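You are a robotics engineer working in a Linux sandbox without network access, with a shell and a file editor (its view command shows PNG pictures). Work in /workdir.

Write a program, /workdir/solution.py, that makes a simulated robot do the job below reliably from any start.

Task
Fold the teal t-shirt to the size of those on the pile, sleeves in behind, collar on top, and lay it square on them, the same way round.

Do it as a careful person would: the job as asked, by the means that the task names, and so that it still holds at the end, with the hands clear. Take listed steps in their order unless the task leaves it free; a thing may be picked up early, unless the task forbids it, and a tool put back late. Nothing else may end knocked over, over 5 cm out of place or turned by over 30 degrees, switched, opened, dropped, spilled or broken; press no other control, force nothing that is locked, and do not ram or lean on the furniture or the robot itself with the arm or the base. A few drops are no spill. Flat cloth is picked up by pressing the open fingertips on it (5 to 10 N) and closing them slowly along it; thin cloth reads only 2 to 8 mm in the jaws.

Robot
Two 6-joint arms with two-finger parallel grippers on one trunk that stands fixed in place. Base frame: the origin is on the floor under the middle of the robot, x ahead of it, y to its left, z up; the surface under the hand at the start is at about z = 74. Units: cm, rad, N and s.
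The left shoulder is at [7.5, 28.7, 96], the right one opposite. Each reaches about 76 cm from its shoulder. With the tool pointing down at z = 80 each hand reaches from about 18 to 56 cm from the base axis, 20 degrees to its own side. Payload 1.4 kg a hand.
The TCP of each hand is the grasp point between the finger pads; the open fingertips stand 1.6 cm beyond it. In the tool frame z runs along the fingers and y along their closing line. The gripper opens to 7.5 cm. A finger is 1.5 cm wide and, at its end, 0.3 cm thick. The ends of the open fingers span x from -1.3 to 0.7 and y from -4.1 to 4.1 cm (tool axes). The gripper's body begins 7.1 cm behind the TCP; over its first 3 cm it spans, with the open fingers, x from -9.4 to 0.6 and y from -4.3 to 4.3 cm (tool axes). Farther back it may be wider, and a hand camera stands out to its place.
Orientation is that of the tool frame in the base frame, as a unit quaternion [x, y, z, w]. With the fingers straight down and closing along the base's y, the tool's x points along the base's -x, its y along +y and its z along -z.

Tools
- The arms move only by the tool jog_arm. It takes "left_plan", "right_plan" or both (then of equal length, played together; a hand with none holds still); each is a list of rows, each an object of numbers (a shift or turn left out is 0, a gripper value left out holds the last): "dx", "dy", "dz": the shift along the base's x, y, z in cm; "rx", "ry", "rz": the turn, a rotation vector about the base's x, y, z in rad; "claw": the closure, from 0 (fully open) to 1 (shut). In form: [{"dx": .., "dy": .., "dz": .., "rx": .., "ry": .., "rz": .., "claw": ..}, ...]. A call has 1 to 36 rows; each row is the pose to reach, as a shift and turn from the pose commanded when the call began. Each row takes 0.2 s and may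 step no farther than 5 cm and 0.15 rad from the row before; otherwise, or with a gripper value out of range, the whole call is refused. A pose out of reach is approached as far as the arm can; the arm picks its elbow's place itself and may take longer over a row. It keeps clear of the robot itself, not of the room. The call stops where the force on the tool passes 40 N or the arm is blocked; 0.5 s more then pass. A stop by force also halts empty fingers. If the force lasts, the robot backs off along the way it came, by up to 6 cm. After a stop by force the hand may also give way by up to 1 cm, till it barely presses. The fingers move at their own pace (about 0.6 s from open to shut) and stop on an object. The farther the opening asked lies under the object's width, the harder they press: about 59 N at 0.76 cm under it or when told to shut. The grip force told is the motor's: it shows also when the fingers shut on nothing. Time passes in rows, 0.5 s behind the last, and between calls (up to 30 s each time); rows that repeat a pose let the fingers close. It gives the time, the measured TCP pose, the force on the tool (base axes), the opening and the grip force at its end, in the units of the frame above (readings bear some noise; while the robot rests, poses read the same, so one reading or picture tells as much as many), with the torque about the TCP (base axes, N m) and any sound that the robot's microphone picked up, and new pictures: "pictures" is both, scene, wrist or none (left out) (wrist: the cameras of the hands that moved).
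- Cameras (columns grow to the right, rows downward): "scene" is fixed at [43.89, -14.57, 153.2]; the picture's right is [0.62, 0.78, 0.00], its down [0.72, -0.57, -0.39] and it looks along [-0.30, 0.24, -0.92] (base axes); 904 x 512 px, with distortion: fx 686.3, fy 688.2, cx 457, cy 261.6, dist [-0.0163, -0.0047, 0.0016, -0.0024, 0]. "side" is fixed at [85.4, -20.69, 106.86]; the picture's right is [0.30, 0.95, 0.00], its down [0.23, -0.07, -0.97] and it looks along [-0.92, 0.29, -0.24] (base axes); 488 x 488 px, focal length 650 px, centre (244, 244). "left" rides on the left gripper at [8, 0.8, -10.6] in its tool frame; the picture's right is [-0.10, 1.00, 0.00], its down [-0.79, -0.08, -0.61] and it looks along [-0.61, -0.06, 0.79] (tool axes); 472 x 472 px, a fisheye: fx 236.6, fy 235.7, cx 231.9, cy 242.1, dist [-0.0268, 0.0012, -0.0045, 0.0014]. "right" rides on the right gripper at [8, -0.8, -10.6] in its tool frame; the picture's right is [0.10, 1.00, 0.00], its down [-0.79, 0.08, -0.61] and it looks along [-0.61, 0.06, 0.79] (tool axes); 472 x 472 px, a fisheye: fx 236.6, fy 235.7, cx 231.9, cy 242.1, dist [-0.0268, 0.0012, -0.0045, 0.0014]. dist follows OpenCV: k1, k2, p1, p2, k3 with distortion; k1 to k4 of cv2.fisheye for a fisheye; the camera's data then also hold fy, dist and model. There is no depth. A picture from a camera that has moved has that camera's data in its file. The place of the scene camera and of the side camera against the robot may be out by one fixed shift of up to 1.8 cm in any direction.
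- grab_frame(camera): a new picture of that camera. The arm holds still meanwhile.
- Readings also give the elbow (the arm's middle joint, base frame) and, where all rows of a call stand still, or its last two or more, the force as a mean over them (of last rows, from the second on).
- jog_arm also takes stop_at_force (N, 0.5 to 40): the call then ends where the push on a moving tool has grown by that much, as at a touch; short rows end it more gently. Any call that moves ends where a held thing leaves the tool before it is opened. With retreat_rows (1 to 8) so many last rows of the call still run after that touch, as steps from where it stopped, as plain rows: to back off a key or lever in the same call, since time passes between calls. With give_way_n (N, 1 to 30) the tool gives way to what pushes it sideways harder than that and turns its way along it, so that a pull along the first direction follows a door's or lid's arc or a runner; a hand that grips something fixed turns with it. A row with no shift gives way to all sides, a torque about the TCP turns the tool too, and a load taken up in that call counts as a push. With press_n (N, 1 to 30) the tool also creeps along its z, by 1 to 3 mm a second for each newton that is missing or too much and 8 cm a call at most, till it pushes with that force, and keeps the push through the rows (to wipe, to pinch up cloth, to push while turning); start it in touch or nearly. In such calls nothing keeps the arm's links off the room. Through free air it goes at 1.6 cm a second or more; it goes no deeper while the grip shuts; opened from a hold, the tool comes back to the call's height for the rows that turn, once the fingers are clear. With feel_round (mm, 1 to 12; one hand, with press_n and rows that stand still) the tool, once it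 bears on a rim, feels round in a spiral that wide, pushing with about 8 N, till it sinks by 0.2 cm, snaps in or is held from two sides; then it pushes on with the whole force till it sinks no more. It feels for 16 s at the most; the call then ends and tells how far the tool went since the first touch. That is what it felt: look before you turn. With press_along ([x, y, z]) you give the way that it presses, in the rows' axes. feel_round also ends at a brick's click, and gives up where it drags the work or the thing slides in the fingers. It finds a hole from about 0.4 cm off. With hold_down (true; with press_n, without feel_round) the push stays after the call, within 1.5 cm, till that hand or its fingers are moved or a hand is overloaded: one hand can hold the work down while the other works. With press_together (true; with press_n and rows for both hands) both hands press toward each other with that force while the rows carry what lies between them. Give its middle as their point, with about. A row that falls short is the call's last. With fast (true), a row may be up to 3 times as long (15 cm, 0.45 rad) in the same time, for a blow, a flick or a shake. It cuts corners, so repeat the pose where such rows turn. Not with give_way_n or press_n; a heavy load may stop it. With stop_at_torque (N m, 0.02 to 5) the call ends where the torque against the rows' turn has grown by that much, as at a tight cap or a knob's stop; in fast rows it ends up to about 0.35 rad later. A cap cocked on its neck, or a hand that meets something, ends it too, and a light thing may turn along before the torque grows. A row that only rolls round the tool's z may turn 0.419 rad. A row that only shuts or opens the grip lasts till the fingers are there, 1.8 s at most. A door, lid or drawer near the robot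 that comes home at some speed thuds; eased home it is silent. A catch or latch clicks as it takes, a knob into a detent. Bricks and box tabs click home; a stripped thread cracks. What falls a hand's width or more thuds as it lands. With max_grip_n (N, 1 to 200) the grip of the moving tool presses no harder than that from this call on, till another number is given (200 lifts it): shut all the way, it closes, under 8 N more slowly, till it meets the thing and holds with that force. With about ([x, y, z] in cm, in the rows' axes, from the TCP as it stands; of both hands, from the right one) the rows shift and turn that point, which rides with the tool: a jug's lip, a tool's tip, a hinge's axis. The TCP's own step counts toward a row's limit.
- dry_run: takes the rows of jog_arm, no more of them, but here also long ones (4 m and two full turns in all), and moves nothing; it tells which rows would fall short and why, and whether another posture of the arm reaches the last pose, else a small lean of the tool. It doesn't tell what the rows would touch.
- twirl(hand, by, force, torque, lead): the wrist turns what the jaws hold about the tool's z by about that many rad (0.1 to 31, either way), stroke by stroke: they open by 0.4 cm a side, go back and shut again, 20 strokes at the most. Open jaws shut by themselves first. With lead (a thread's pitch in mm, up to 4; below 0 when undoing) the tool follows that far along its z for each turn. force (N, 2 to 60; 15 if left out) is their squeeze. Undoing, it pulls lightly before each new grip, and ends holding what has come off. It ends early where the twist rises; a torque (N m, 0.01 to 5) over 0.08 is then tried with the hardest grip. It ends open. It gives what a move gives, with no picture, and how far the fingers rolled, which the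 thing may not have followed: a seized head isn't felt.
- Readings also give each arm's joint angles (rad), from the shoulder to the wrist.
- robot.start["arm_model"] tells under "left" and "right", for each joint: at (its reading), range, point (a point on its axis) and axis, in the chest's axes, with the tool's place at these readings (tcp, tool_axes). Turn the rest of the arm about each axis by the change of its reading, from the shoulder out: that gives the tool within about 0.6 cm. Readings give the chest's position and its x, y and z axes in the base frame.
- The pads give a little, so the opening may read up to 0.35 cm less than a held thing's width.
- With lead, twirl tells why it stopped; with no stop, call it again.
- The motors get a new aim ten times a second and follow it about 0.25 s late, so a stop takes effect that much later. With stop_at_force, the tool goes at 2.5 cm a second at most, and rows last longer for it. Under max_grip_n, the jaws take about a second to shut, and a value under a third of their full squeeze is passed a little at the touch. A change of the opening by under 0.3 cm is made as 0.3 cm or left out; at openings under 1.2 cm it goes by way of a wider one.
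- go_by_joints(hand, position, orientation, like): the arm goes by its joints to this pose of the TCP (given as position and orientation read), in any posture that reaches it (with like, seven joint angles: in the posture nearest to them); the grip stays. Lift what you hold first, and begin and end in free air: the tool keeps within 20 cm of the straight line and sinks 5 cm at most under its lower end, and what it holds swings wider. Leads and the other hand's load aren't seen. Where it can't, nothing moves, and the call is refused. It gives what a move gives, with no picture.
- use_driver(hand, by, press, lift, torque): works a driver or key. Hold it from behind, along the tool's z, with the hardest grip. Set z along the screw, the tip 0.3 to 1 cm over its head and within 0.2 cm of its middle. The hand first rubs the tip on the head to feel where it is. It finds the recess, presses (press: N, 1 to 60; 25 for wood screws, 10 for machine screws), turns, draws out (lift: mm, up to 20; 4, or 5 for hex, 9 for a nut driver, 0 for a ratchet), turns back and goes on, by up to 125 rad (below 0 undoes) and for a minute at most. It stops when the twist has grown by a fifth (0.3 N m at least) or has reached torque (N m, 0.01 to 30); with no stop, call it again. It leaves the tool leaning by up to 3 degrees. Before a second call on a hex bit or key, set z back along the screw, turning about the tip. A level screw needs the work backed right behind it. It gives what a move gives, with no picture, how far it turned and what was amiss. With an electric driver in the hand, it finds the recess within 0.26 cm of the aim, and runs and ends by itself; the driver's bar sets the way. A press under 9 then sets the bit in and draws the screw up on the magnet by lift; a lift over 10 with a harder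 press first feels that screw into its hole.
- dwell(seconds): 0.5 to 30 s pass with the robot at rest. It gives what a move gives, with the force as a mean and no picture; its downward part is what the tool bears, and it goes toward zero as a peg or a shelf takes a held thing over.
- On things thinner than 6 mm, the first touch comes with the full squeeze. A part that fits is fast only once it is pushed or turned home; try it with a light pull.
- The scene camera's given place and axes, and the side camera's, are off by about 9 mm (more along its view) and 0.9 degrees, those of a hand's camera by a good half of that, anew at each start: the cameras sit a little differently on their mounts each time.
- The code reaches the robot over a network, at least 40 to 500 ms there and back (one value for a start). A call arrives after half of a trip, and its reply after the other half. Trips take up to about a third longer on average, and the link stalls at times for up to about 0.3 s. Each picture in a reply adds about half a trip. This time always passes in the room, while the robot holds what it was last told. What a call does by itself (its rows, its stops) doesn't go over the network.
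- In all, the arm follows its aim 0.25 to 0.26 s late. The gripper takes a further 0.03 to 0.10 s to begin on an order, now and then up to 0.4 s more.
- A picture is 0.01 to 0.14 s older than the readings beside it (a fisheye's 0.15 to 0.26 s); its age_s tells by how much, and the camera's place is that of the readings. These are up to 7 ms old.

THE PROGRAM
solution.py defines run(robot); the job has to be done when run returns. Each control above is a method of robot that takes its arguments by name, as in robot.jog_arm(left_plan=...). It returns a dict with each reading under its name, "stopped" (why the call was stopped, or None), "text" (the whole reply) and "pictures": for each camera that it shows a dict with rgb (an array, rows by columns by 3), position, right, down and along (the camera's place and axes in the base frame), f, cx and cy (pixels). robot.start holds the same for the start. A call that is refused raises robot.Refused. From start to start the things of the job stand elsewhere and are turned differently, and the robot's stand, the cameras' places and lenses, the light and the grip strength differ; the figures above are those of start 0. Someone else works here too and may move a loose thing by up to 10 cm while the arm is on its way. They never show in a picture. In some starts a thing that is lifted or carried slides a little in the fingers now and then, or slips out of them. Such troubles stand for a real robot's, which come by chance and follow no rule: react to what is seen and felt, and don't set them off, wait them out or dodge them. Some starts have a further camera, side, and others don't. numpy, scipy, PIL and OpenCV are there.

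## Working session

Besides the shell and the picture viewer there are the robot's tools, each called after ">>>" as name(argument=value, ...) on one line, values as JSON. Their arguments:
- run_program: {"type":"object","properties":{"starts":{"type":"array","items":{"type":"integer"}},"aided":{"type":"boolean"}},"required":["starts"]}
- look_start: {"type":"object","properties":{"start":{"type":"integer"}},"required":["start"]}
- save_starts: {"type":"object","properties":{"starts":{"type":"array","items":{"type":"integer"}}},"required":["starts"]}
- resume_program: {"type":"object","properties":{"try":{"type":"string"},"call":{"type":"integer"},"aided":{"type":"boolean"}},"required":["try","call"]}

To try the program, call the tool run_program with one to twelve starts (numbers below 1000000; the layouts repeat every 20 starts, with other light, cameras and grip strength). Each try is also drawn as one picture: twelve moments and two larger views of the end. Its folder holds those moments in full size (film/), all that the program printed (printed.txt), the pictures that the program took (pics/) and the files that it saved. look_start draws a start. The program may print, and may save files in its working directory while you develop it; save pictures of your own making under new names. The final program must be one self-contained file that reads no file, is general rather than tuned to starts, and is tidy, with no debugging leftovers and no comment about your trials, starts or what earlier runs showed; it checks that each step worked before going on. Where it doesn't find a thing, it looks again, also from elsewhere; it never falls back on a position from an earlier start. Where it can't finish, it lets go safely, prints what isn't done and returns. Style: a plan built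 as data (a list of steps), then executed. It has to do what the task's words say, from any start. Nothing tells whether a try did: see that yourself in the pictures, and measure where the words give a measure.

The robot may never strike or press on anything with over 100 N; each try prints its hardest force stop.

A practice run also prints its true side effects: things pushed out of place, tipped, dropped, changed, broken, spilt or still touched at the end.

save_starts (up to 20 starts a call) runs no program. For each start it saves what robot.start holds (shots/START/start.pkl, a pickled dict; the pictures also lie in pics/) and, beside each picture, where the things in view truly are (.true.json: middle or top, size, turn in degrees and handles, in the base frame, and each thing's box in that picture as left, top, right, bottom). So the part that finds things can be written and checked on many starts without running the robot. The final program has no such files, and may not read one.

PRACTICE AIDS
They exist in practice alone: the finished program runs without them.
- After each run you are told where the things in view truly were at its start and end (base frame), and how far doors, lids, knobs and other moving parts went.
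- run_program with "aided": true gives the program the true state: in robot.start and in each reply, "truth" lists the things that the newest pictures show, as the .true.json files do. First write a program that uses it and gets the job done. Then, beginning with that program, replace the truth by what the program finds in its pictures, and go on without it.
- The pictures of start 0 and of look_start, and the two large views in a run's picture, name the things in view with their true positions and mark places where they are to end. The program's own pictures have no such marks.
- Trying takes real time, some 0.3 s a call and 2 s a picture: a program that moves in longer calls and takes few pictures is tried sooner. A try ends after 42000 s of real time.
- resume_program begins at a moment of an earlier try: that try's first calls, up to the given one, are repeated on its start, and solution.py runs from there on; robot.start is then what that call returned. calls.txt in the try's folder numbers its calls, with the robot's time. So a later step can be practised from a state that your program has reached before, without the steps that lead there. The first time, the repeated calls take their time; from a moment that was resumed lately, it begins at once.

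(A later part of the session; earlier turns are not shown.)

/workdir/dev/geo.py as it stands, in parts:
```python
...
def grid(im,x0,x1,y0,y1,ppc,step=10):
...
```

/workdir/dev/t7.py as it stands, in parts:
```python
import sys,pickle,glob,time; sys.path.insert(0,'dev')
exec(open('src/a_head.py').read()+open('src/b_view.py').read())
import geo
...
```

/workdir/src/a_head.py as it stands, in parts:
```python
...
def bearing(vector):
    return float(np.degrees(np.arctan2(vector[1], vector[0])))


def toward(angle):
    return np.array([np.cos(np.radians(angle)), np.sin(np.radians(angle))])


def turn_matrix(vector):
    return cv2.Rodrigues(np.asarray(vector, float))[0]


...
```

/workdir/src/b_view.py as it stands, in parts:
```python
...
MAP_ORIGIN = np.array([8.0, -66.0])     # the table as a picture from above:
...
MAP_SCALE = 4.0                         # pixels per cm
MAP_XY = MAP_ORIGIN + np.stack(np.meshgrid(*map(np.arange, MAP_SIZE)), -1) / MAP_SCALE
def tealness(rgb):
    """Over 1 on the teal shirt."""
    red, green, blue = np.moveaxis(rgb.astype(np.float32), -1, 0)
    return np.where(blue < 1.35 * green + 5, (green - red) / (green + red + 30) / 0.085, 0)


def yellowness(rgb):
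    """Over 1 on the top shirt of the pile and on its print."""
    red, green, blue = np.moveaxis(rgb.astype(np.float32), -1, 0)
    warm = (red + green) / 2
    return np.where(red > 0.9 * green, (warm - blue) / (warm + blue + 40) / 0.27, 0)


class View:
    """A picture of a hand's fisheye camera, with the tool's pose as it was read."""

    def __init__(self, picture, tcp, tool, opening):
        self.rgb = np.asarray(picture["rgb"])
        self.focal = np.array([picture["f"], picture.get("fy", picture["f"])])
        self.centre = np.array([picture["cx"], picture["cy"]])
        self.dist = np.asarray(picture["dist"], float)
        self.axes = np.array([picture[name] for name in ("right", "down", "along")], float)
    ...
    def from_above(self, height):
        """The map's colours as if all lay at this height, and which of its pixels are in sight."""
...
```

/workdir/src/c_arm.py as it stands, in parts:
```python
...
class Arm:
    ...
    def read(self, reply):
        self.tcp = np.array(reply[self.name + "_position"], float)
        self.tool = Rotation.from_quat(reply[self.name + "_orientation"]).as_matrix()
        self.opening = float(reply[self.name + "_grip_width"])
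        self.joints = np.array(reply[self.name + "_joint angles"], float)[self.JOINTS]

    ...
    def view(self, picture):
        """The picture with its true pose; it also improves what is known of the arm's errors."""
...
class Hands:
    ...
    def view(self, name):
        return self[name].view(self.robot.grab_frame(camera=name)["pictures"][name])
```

View /workdir/view/a.jpg

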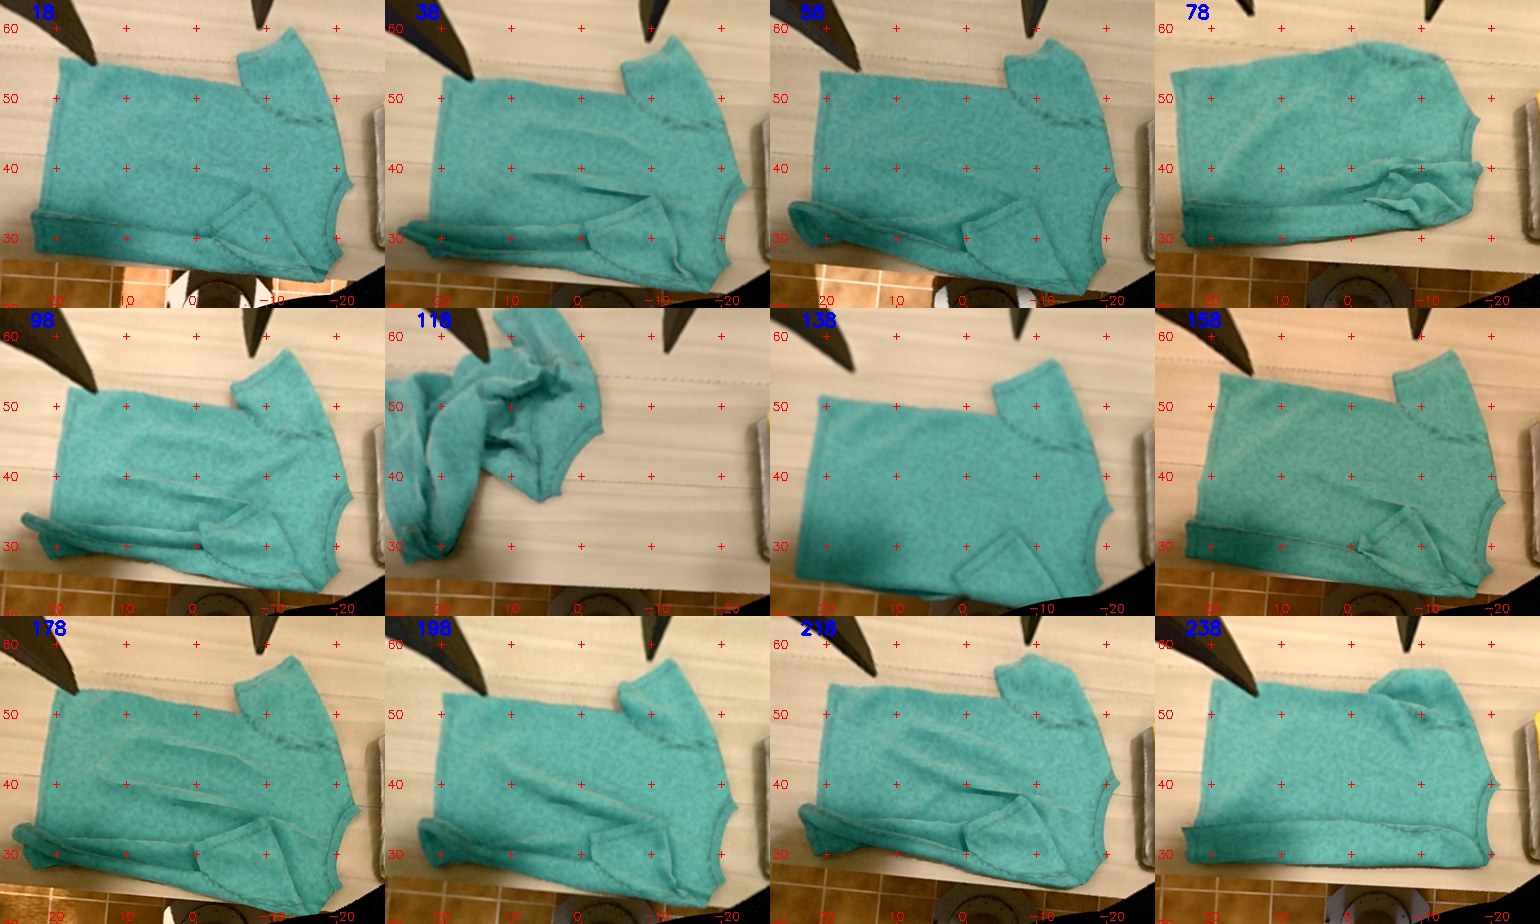

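View /workdir/view/b.jpg

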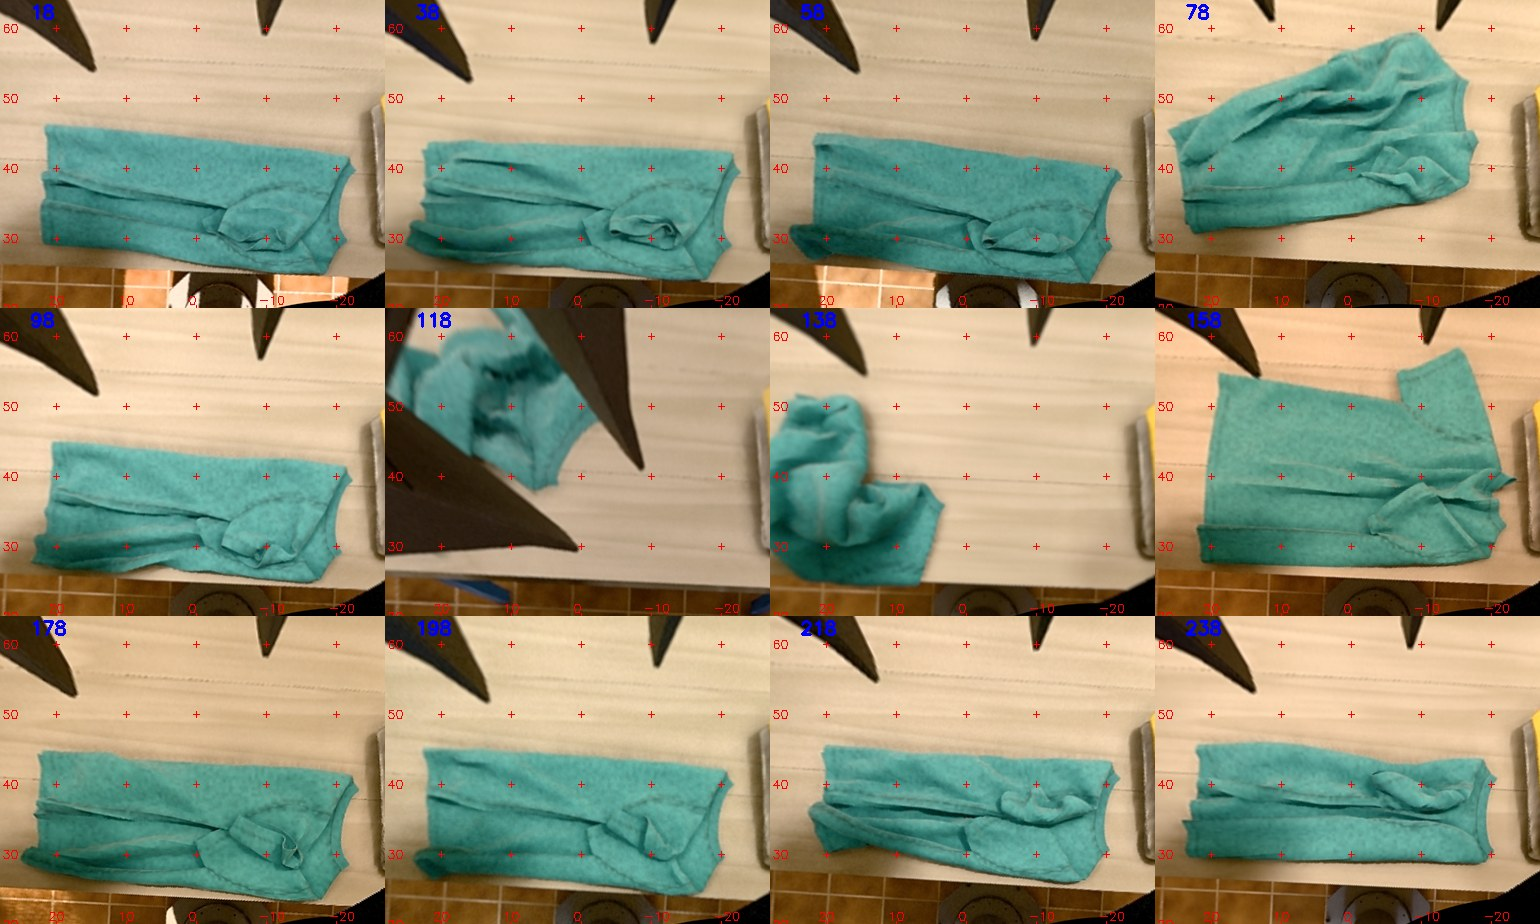

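View /workdir/view/c.jpg

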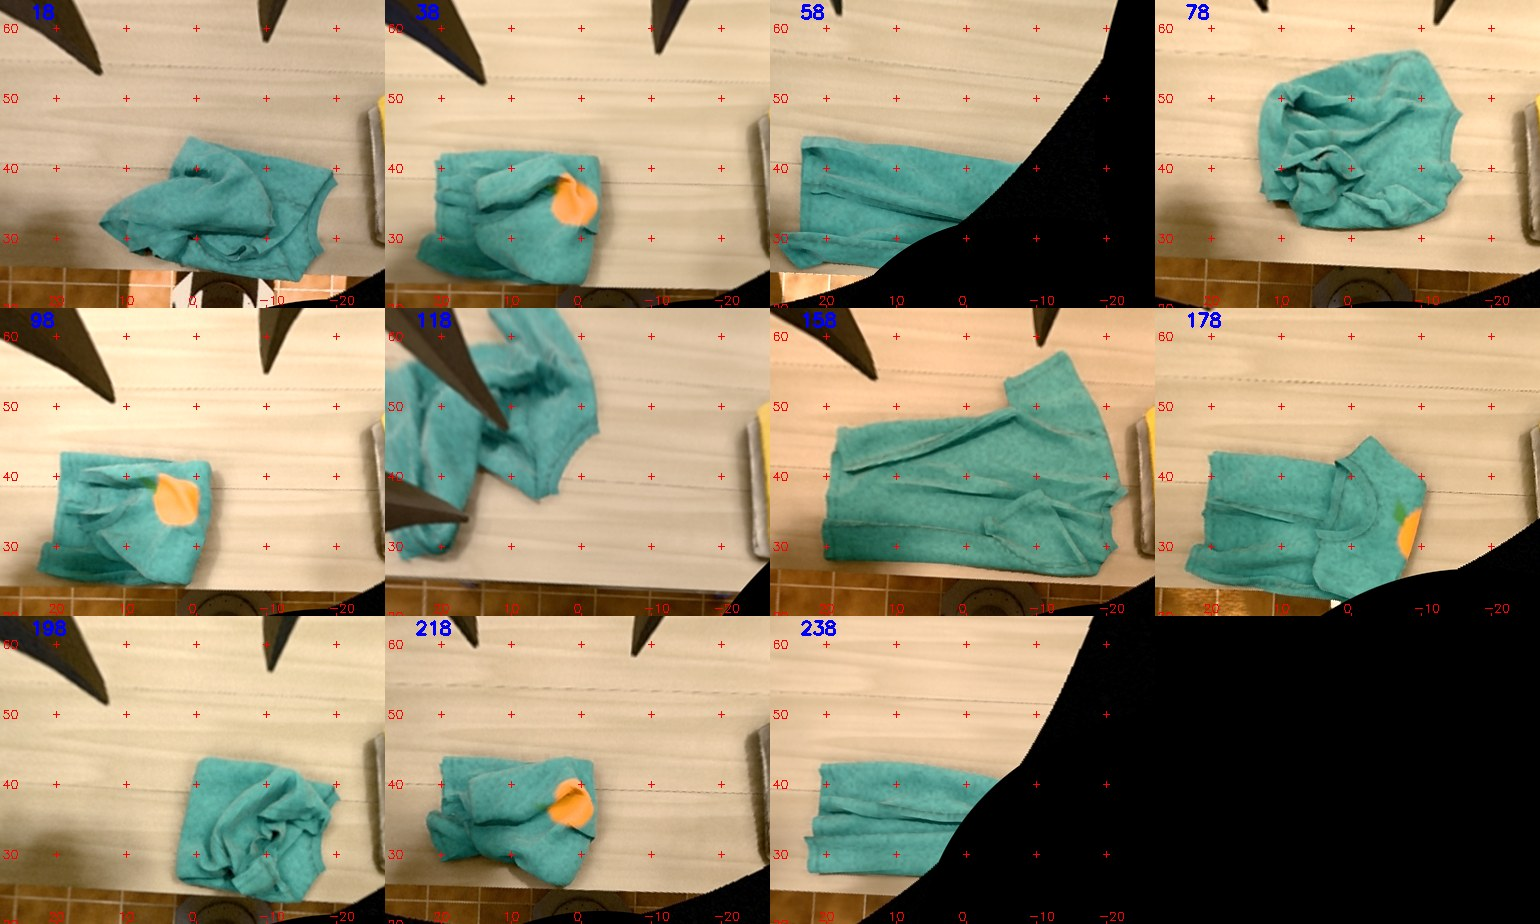

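```bash
cd /workdir; cat > dev/load.py <<'E'
import sys,pickle,glob,time,os,json
sys.path.insert(0,'dev')
exec(''.join(open(f).read() for f in sorted(glob.glob('src/[a-e]_*.py'))))
np.set_printoptions(precision=1,suppress=True,linewidth=200)
def ortho(v,z,B):
    import geo
    cam=dict(rgb=v.rgb,position=v.place,right=v.axes[0],down=v.axes[1],along=v.axes[2],f=v.focal[0],fy=v.focal[1],cx=v.centre[0],cy=v.centre[1],dist=v.dist,model='fisheye')
    im=geo.ortho(cam,*B,z=z); im=np.clip((im/255.)**0.8*255*1.1,0,255).astype(np.uint8)
    return geo.grid(im,*B,step=10)
def dot(im,B,p,c=(0,255,255),r=3): cv2.circle(im,(int((B[3]-p[1])*B[4]),int((B[1]-p[0])*B[4])),r,c,-1)
def line(im,B,P,c=(255,0,0),closed=True): cv2.polylines(im,[np.int32([[(B[3]-p[1])*B[4],(B[1]-p[0])*B[4]] for p in P])],closed,c,1)
def sheet(ims,cols,out):
    ims=list(ims)
    while len(ims)%cols: ims.append(np.zeros_like(ims[0]))
    cv2.imwrite(out,np.vstack([np.hstack(ims[i:i+cols]) for i in range(0,len(ims),cols)]),[1,87])
def thing(truth,name='teal'):
    return next((t for t in truth or [] if name in t['name']),None)
E
cat > dev/u1.py <<'E'
exec(open('dev/load.py').read())
ims=[];B=(8,80,-62,45,4.8)
for k in range(6):
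    s=pickle.load(open(f'shots/{k}/start.pkl','rb')); L=pickle.load(open(f'runs/006_start{k}/log.pkl','rb'))
    A=Arm('right',s); A.view(s['pictures']['right']); A.read(L[0]); v=A.view(L[2]['pictures']['right'])
    im=ortho(v,74.5,B); ims.append(im)
    if k==0: print(A.limits, A.points)
sheet(ims,3,'view/a.jpg')
E
python dev/u1.py
```

```text
[[-2.6  3. ]
 [-1.5  2. ]
 [ 0.4  3. ]
 [-1.5  1.5]
 [ 0.   3.1]
 [-2.   2. ]] [[  6.  -30.   91.9]
 [  7.7 -29.   96. ]
 [ 13.4 -25.6 121.5]
 [ 35.1 -12.7 120.1]
 [ 38.6 -10.6 112.8]
 [ 35.2 -12.6 109.2]]
```

View /workdir/view/a.jpg

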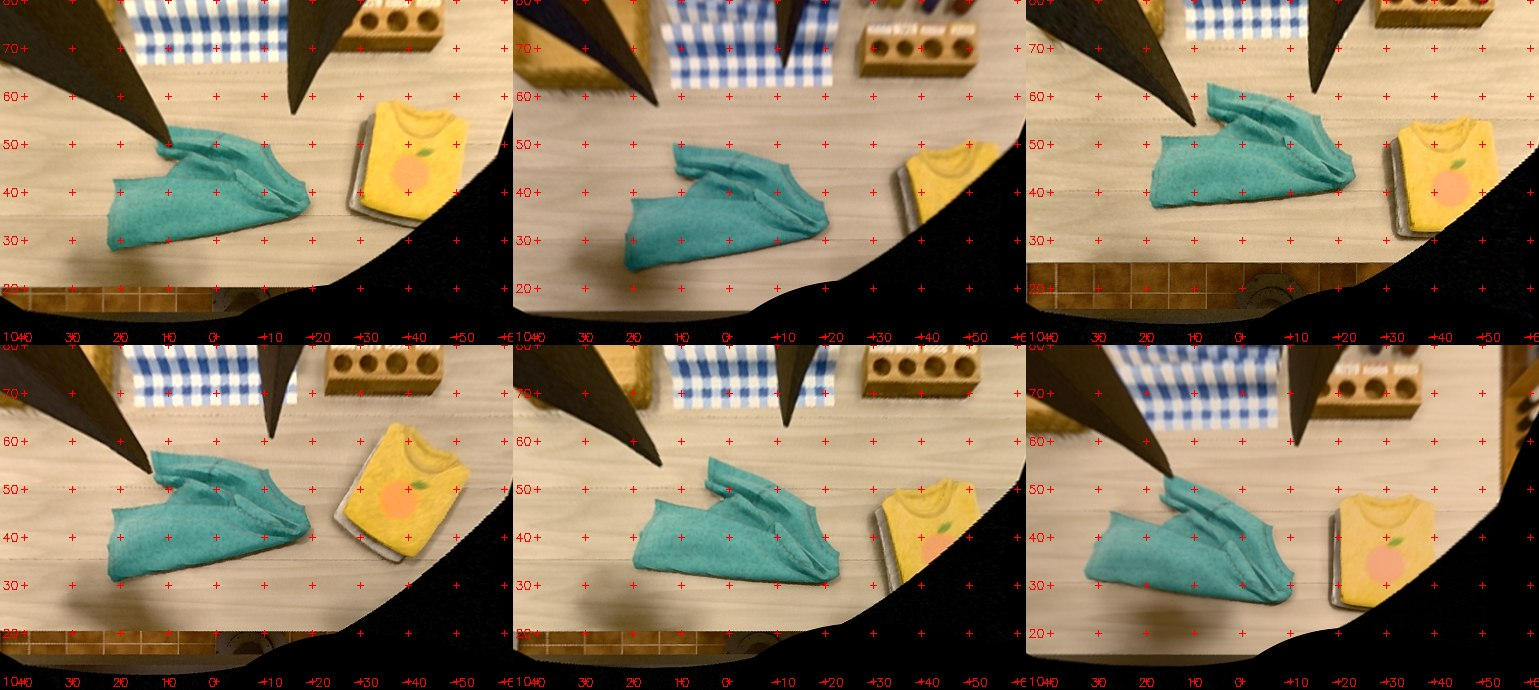

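```bash
cd /workdir; cat > src/d_shape.py <<'E'
# ------------------------------------------------------------------ shapes

class Frame(NamedTuple):
    """Flat coordinates on a garment: s runs along the angle, t to the right of it."""
    origin: np.ndarray
    angle: float

    def axes(self):
        return np.array([toward(self.angle), toward(self.angle - 90)])

    def point(self, s, t):
        return self.origin + np.array([s, t]) @ self.axes()

    def local(self, points):
        return (points - self.origin) @ self.axes().T


class Outline:
    """The largest patch of a mask on the map."""

    def __init__(self, mask, seen):
        mask = cv2.morphologyEx(np.uint8(mask & seen), cv2.MORPH_OPEN, np.ones((3, 3)))
        contours = cv2.findContours(mask, cv2.RETR_EXTERNAL, cv2.CHAIN_APPROX_NONE)[0]
        contour = max(contours, key=cv2.contourArea, default=np.zeros((1, 1, 2), np.int32))
        self.mask = cv2.drawContours(np.zeros_like(mask), [contour], 0, 1, -1) > 0
        self.points = MAP_ORIGIN + contour[:, 0] / MAP_SCALE
        self.area = self.mask.sum() / MAP_SCALE ** 2
        self.centre = MAP_XY[self.mask].mean(0)
        unseen = cv2.dilate(np.uint8(~seen), np.ones((5, 5)))[contour[:, 0, 1], contour[:, 0, 0]] > 0
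        self.hidden = unseen.mean()
        self.edge = self.points[~unseen]

    def hull_sides(self):
        """The straight sides of the convex hull, as pairs of ends, anticlockwise."""
        hull = cv2.approxPolyDP(cv2.convexHull(np.float32(self.points)), 0.45, True)[:, 0].astype(float)
        return list(zip(hull, np.roll(hull, -1, 0)))

    def box(self, angle):
        """The rectangle of the outline, turned about by the angle: its middle as a frame, its length and width."""
        best = None
        for trial in angle + np.arange(-44, 45, 1.0):
            local = Frame(self.centre, trial).local(self.points)
            low, high = np.percentile(local, [4, 96], axis=0)
            misfit = np.minimum(np.abs(np.c_[local - low, local - high]).min(1), 1.5).mean()
            if best is None or misfit < best[0]:
                best = misfit, Frame(Frame(self.centre, trial).point(*(low + high) / 2), trial), *(high - low)
        return best[1:]


def corner(local, s, t):
    """The point that lies farthest in the direction (s, t)."""
    return local[np.argmax(local @ [s, t])]


def fit_line(points, angle):
    """A frame along the line through most of the points, pointing about along the angle."""
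    dx, dy, x, y = cv2.fitLine(np.float32(points), cv2.DIST_HUBER, 0.2, 0.01, 0.01)[:, 0]
    return Frame(np.array([x, y], float), angle + (bearing([dx, dy]) - angle + 90) % 180 - 90)


def collar_tips(outline, angle):
    """The collar's two points, at the end of the outline that faces away from the angle."""
    def fitness(side):
        return np.dot(side[1] - side[0], toward(angle - 90)) * np.cos(np.radians(
            min(90, 3 * abs((bearing(side[1] - side[0]) - angle + 270) % 360 - 180))))
    return max(outline.hull_sides(), key=fitness)


def free_depth(colours, seen, shirt):
    """From which x to which x the table is clear in front of the robot."""
    colours = cv2.blur(colours, (3, 3)).astype(float) + 4
    tint, light = np.log(colours[..., 0] / colours[..., 2]), colours[..., 1]
    near = cv2.dilate(np.uint8(shirt.mask), np.ones((9, 9))) > 0
    ring = (cv2.dilate(np.uint8(shirt.mask), np.ones((33, 33))) > 0) & ~near & seen
    bare = (np.abs(tint - np.median(tint[ring]) - 0.1) < 0.42) & (light > 0.3 * np.median(light[ring]))
    band = seen & (np.abs(MAP_XY[..., 1]) < 17)
    taken = ((~bare & ~near & band).sum(0) > 0.3 * band.sum(0)) | (band.sum(0) < 40)
    xs = MAP_XY[0, :, 0]
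    return (xs[taken & (xs < shirt.centre[0])].max(initial=xs[0]),
            xs[taken & (xs > shirt.centre[0])].min(initial=xs[-1]))

E
cat > dev/u1.py <<'E'
exec(open('dev/load.py').read())
ims=[];B=(18,66,-28,34,8)
for k in range(6):
    s=pickle.load(open(f'shots/{k}/start.pkl','rb')); L=pickle.load(open(f'runs/006_start{k}/log.pkl','rb'))
    A=Arm('right',s); A.view(s['pictures']['right']); A.read(L[0]); v=A.view(L[2]['pictures']['right'])
    col,seen=v.from_above(75); O=Outline(tealness(col)>1,seen)
    im=ortho(v,75,B); ims.append(im); line(im,B,O.points)
    a,b=max(O.hull_sides(),key=lambda s:np.linalg.norm(s[1]-s[0]))
    F=Frame(a,bearing(b-a)); loc=F.local(O.points); F=fit_line(O.points[np.abs(loc[:,1])<0.8],90); loc=F.local(O.points)
    hem=corner(loc[loc[:,0]>loc[:,0].max()-8],1,1); sh=corner(loc,-1,-0.3)
    t=thing(L[0]['truth']); a0=np.array([33.4,-14.4]); b0=np.array([38.2,20.4]); N=np.array(t['neck'][:2]); C=np.array(t['own_corners'][0][:2]); ang=bearing(C-N)-bearing(b0-a0)
    T=lambda x,y: N+turn_matrix([0,0,np.radians(ang)])[:2,:2]@(np.array([x,y])-a0)
    print(k,free_depth(col,seen,O),'area',O.area,'hid',round(O.hidden,2),'ang',round(F.angle-90-ang,1),'hem',hem,'true',F.local(C)-hem,'gl',F.local(T(37.6,18))-hem,'sh',sh,'gr',F.local(T(24.8,-16.5))-[loc[:,0].min(),0],'len',np.ptp(loc[:,0]))
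    for p in (T(37.6,18),T(24.8,-16.5),C): dot(im,B,p)
    dot(im,B,F.point(*hem),(0,0,255)); line(im,B,[F.point(-30,0),F.point(30,0)],(0,0,255))
sheet(ims,3,'view/a.jpg')
E
python dev/u1.py
```

```text
0 (np.float64(20.25), np.float64(66.75)) area 650.625 hid 0.07 ang -2.8 hem [14.6 14. ] true [ 0.3 -0. ] gl [-2.2 -0.5] sh [-24.    2.4] gr [1.4 2.4] len 42.345257038659035
1 (np.float64(15.75), np.float64(61.75)) area 671.0 hid 0.0 ang -2.5 hem [15.8 14.2] true [-0.2 -0.1] gl [-2.7 -0.6] sh [-22.7   1.9] gr [1.  2.3] len 42.483453705007435
2 (np.float64(25.0), np.float64(72.0)) area 671.9375 hid 0.0 ang -2.5 hem [15.  14.1] true [ 0.3 -0.1] gl [-2.2 -0.6] sh [-23.3   2.2] gr [1.2 2.2] len 42.12805496196901
3 (np.float64(20.25), np.float64(67.25)) area 676.375 hid 0.05 ang -2.6 hem [15.2 14.1] true [-0.  -0.3] gl [-2.5 -0.8] sh [-23.4   2.3] gr [1.2 2.2] len 42.482250104866836
4 (np.float64(20.25), np.float64(67.0)) area 670.375 hid 0.0 ang -2.9 hem [14.8 14. ] true [ 0.1 -0.2] gl [-2.4 -0.6] sh [-24.    2.3] gr [1.3 2.3] len 42.16671348283459
5 (np.float64(15.75), np.float64(62.5)) area 665.25 hid 0.03 ang -2.8 hem [15.9 13.9] true [ 0.6 -0.2] gl [-1.9 -0.7] sh [-22.6   2.4] gr [1.5 2.1] len 42.32122626335901
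```

View /workdir/view/a.jpg

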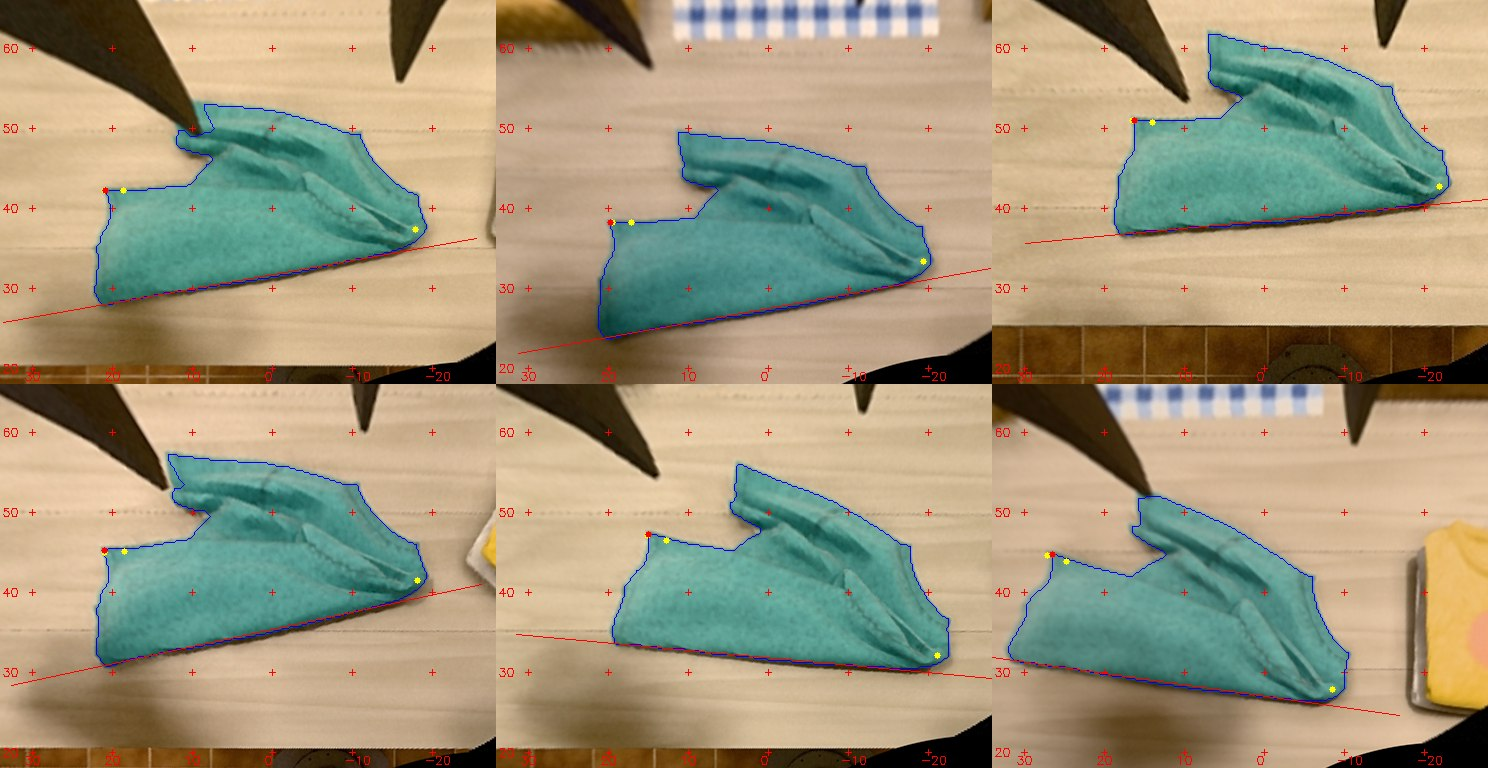

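```bash
cd /workdir; cat > dev/u2.py <<'E'
exec(open('dev/load.py').read())
ims=[];B=(20,66,-62,-16,8)
for k in range(6):
    s=pickle.load(open(f'shots/{k}/start.pkl','rb')); L=pickle.load(open(f'runs/006_start{k}/log.pkl','rb'))
    A=Arm('right',s); A.view(s['pictures']['right'])
    I=[i for i,r in enumerate(L) if r['tag']=='pose']
    for n in (0,1,9):
        r=L[I[n]]; A.read(r); p=[q['pictures']['right'] for q in L[I[n]+1:I[n]+3] if q['tag']=='snap' and 'right' in q['pictures']][0]
        v=A.view(p)
        if n==0: continue
        t=thing(r['truth'],'yellow'); T=Frame(np.array(t['centre'][:2]),t['yaw']+90)
        for z in (77,):
            col,seen=v.from_above(z); O=Outline(yellowness(col)>1,seen); F,l,w=O.box(0)
            loc=T.local(O.points)
            print(k,n,z,'cam',T.local(v.place[:2]),'hid',round(O.hidden,2),'d',T.local(F.origin),'ang',F.angle-T.angle,'size',round(l,1),round(w,1),'ext',loc.min(0),loc.max(0))
        im=ortho(v,77,B); line(im,B,O.points); line(im,B,[T.point(a*11.45,b*9.45) for a,b in ((1,1),(1,-1),(-1,-1),(-1,1))],(0,0,255)); ims.append(im)
sheet(ims,4,'view/a.jpg')
E
python dev/u2.py
```

```text
0 1 77 cam [-18.7  -2.9] hid 0.02 d [ 12.  -74.2] ang 12.0 size 20.5 31.0 ext [  1.1 -91.2] [ 25.2 -57.4]
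0 9 77 cam [-18.6  -2.6] hid 0.04 d [ 12.  -73.5] ang 12.0 size 20.8 30.8 ext [  1.1 -90.5] [ 24.8 -57.1]
1 1 77 cam [ -9.8 -16.2] hid 0.0 d [ 46.2 -65.7] ang -11.0 size 24.5 30.5 ext [ 31.8 -81.9] [ 61.1 -49.1]
1 9 77 cam [ -9.5 -15.5] hid 0.0 d [ 45.7 -64. ] ang -11.0 size 24.8 30.0 ext [ 31.4 -79.9] [ 60.6 -47.8]
2 1 77 cam [-15.3 -10.8] hid 0.0 d [ 39.1 -62.6] ang -6.0 size 16.5 29.5 ext [ 29.8 -77.3] [ 48.8 -47.1]
2 9 77 cam [-15.4 -10.4] hid 0.05 d [ 39.  -62.1] ang -6.0 size 16.5 29.5 ext [ 29.7 -77. ] [ 48.7 -46.6]
3 1 77 cam [-20.8   7.4] hid 0.0 d [-16.1 -72.8] ang 32.0 size 19.8 31.8 ext [-28.2 -91.5] [  0.6 -55.1]
3 9 77 cam [-21.1   8. ] hid 0.06 d [-15.6 -71.4] ang 32.0 size 20.2 30.8 ext [-27.8 -89.6] [ -0.9 -54.1]
4 1 77 cam [-10.4 -10.8] hid 0.0 d [ 47.6 -59.8] ang -12.0 size 20.0 31.2 ext [ 35.3 -75.9] [ 60.6 -42.6]
4 9 77 cam [-11.3 -10.7] hid 0.05 d [ 47.6 -59.6] ang -12.0 size 20.0 31.2 ext [ 35.1 -75.6] [ 60.6 -42.7]
5 1 77 cam [-9.4  4.8] hid 0.27 d [17.5 30.7] ang 2.0 size 48.9 13.8 ext [-8.4 23.4] [44.3 38.3]
5 9 77 cam [-9.5  7.9] hid 0.0 d [ 32.  -65.7] ang 2.0 size 25.0 24.0 ext [ 19.2 -78.1] [ 44.7 -53.5]
```

View /workdir/view/a.jpg

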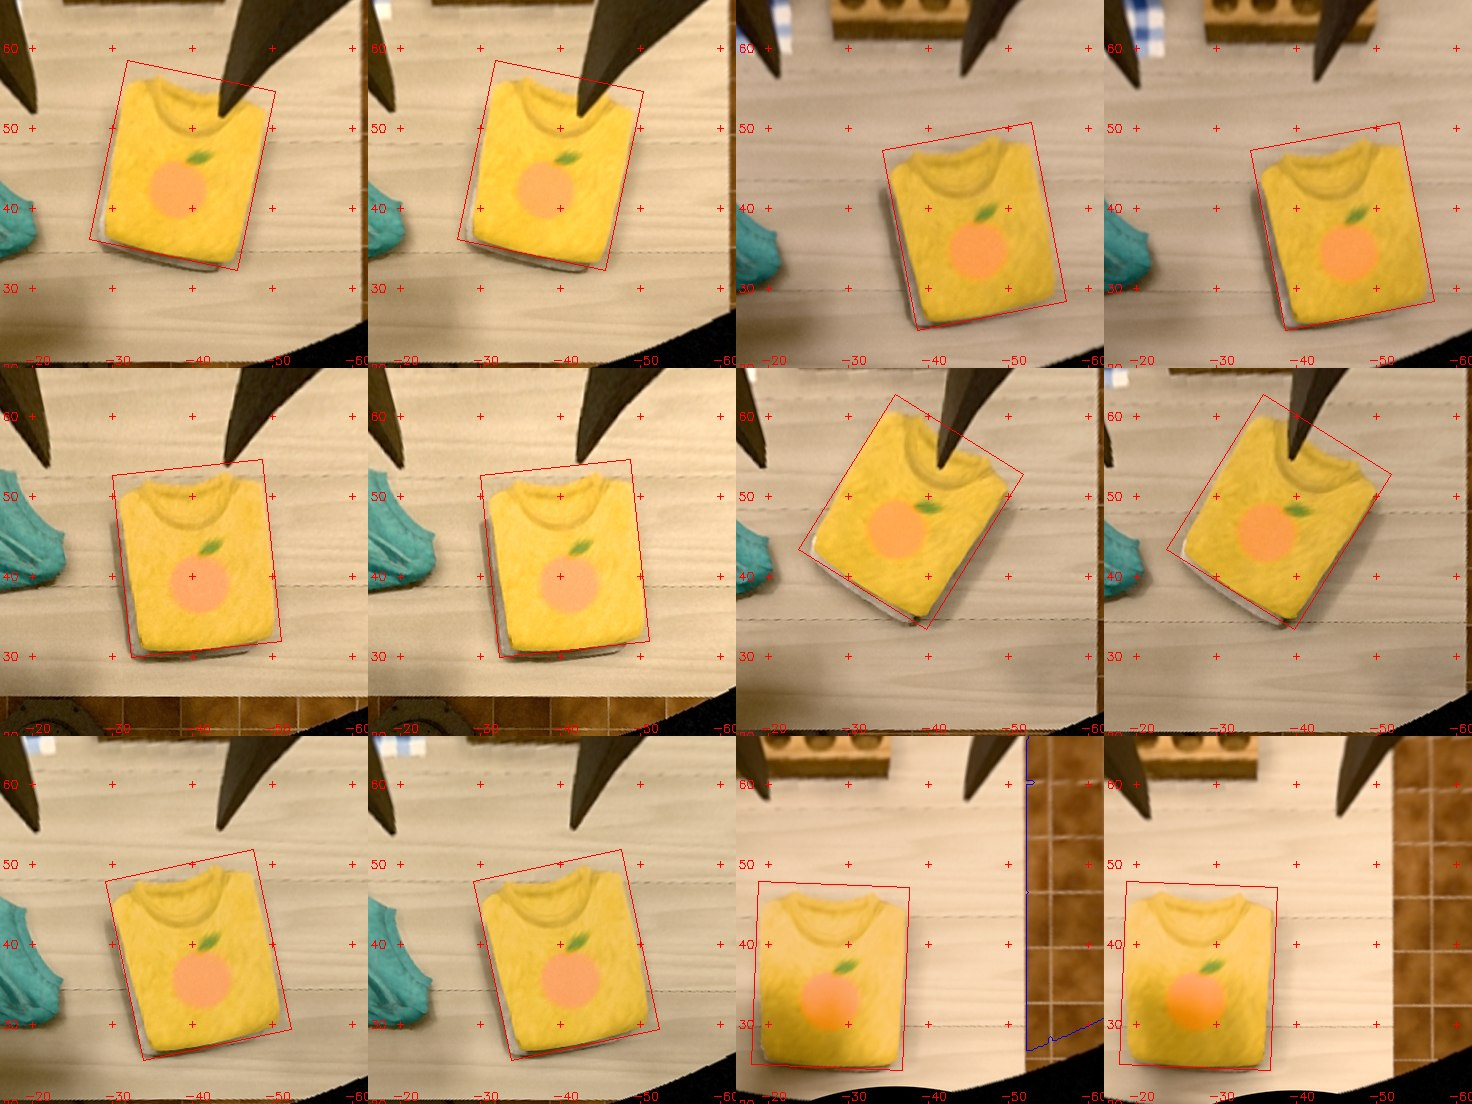

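```bash
cd /workdir; python - <<'E'
import re
s=open('src/b_view.py').read()
a=s.index('def yellowness'); b=s.index('class View')
s=s[:a]+'''def yellowness(rgb):
    """Over 1 on the top shirt of the pile, but not on its print."""
    red, green, blue = np.moveaxis(rgb.astype(np.float32), -1, 0)
    return np.where((red > 0.9 * green) & (green > 0.68 * red), (green - blue) / (green + blue + 40) / 0.22, 0)


'''+s[b:]
open('src/b_view.py','w').write(s)
s=open('src/d_shape.py').read()
a=s.index('class Outline'); b=s.index('    def hull_sides')
s=s[:a]+'''class Outline:
    """A patch on the map."""

    def __init__(self, contour, seen):
        self.mask = cv2.drawContours(np.zeros(seen.shape, np.uint8), [contour], 0, 1, -1) > 0
        self.points = MAP_ORIGIN + contour[:, 0] / MAP_SCALE
        self.area = self.mask.sum() / MAP_SCALE ** 2
        self.centre = MAP_XY[self.mask].mean(0)
        cut_off = cv2.dilate(np.uint8(~seen), np.ones((5, 5)), borderValue=1)[contour[:, 0, 1], contour[:, 0, 0]] > 0
        self.hidden = cut_off.mean()
        self.edge = self.points[~cut_off]

    @classmethod
    def all_of(cls, mask, seen):
        """The patches of the mask, the largest first."""
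        mask = cv2.morphologyEx(np.uint8(mask & seen), cv2.MORPH_OPEN, np.ones((3, 3)))
        contours = cv2.findContours(mask, cv2.RETR_EXTERNAL, cv2.CHAIN_APPROX_NONE)[0]
        return [cls(contour, seen) for contour in sorted(contours, key=cv2.contourArea, reverse=True)
                if cv2.contourArea(contour) > 20 * MAP_SCALE ** 2]

'''+s[b:]
open('src/d_shape.py','w').write(s)
E
cat > dev/u2.py <<'E'
exec(open('dev/load.py').read())
ims=[];B=(20,66,-62,-16,6)
for k in range(6):
    s=pickle.load(open(f'shots/{k}/start.pkl','rb')); L=pickle.load(open(f'runs/006_start{k}/log.pkl','rb'))
    A=Arm('right',s); A.view(s['pictures']['right'])
    I=[i for i,r in enumerate(L) if r['tag']=='pose']
    for n in (0,1,9):
        r=L[I[n]]; A.read(r); p=[q['pictures']['right'] for q in L[I[n]+1:I[n]+3] if q['tag']=='snap' and 'right' in q['pictures']][0]
        v=A.view(p)
        if n==0: continue
        t=thing(r['truth'],'yellow'); T=Frame(np.array(t['centre'][:2]),t['yaw']+90)
        for z in (77,):
            col,seen=v.from_above(z); Os=Outline.all_of(yellowness(col)>1,seen); O=min(Os,key=lambda o:np.linalg.norm(o.centre-T.origin)); F,l,w=O.box(0)
            loc=T.local(O.points); c=col.astype(float); gr=c[...,1]/(c[...,0]+1); m=np.median(gr[O.mask]); pr=O.mask&(gr<m-0.1)
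            print(k,n,[int(o.area) for o in Os],'hid',round(O.hidden,2),'d',T.local(F.origin),'ang',F.angle-T.angle,'size',round(l,1),round(w,1),'ext',loc.min(0),loc.max(0),'g/r',round(m,2),np.percentile(gr[O.mask],5).round(2),'print',pr.sum()/16,T.local(MAP_XY[pr].mean(0)))
        im=ortho(v,77,B); line(im,B,O.points); line(im,B,[T.point(a*11.45,b*9.45) for a,b in ((1,1),(1,-1),(-1,-1),(-1,1))],(0,0,255)); ims.append(im)
sheet(ims,4,'view/a.jpg')
E
python dev/u2.py
```

```text
0 1 [362, 211, 47] hid 0.12 d [-0.8  0.1] ang 1.0 size 21.2 18.1 ext [-11.6  -9.2] [10.4  9.2] g/r 0.73 0.56 print 41.0625 [-3.1 -0. ]
0 9 [363, 242] hid 0.11 d [-0.8  0.2] ang 1.0 size 21.3 18.0 ext [-11.6  -9.1] [10.2  9.2] g/r 0.73 0.57 print 40.625 [-3.1 -0.1]
1 1 [370, 223, 32, 29] hid 0.0 d [-0.4  0.1] ang 2.0 size 21.4 17.9 ext [-11.3  -9.3] [10.7  9.1] g/r 0.73 0.56 print 41.625 [-3.1 -0.2]
1 9 [372, 184, 33] hid 0.0 d [-0.8  0.4] ang 2.0 size 21.4 18.0 ext [-11.7  -9.1] [10.3  9.5] g/r 0.73 0.55 print 42.0 [-3.4  0.1]
2 1 [373, 203] hid 0.0 d [-0.7  0.2] ang 0.0 size 21.4 18.0 ext [-11.6  -9.1] [10.4  9.3] g/r 0.74 0.59 print 40.125 [-3.2 -0.1]
2 9 [371, 210] hid 0.0 d [-0.7  0.4] ang 0.0 size 21.4 18.0 ext [-11.6  -8.9] [10.4  9.5] g/r 0.74 0.59 print 40.0625 [-3.2  0.1]
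3 1 [367, 247, 37] hid 0.16 d [-0.3 -0.3] ang 0.0 size 21.7 18.3 ext [-11.3  -9.6] [10.9  8.9] g/r 0.74 0.56 print 42.375 [-2.9 -0.5]
3 9 [357, 246] hid 0.15 d [-0.8  0.2] ang 1.0 size 21.1 18.2 ext [-11.4  -9.1] [10.5  9.4] g/r 0.74 0.56 print 41.6875 [-3.  -0.1]
4 1 [369, 332, 37] hid 0.0 d [-0.5 -0. ] ang 2.0 size 21.4 17.9 ext [-11.6  -9.4] [10.6  9. ] g/r 0.76 0.59 print 40.875 [-3.1 -0.3]
4 9 [368, 313] hid 0.0 d [-0.5  0.1] ang 2.0 size 21.5 17.8 ext [-11.7  -9.2] [10.6  9. ] g/r 0.76 0.59 print 40.5 [-3.1 -0.2]
5 1 [359, 274, 23] hid 0.0 d [-0.5  0.1] ang 0.0 size 21.2 17.9 ext [-11.4  -9. ] [10.4  9.1] g/r 0.73 0.55 print 42.1875 [-3.3 -0.1]
5 9 [369, 271, 27] hid 0.0 d [-0.6 -0.2] ang -1.0 size 21.3 18.0 ext [-11.4  -9.3] [10.3  9. ] g/r 0.73 0.54 print 42.75 [-3.3 -0.3]
```

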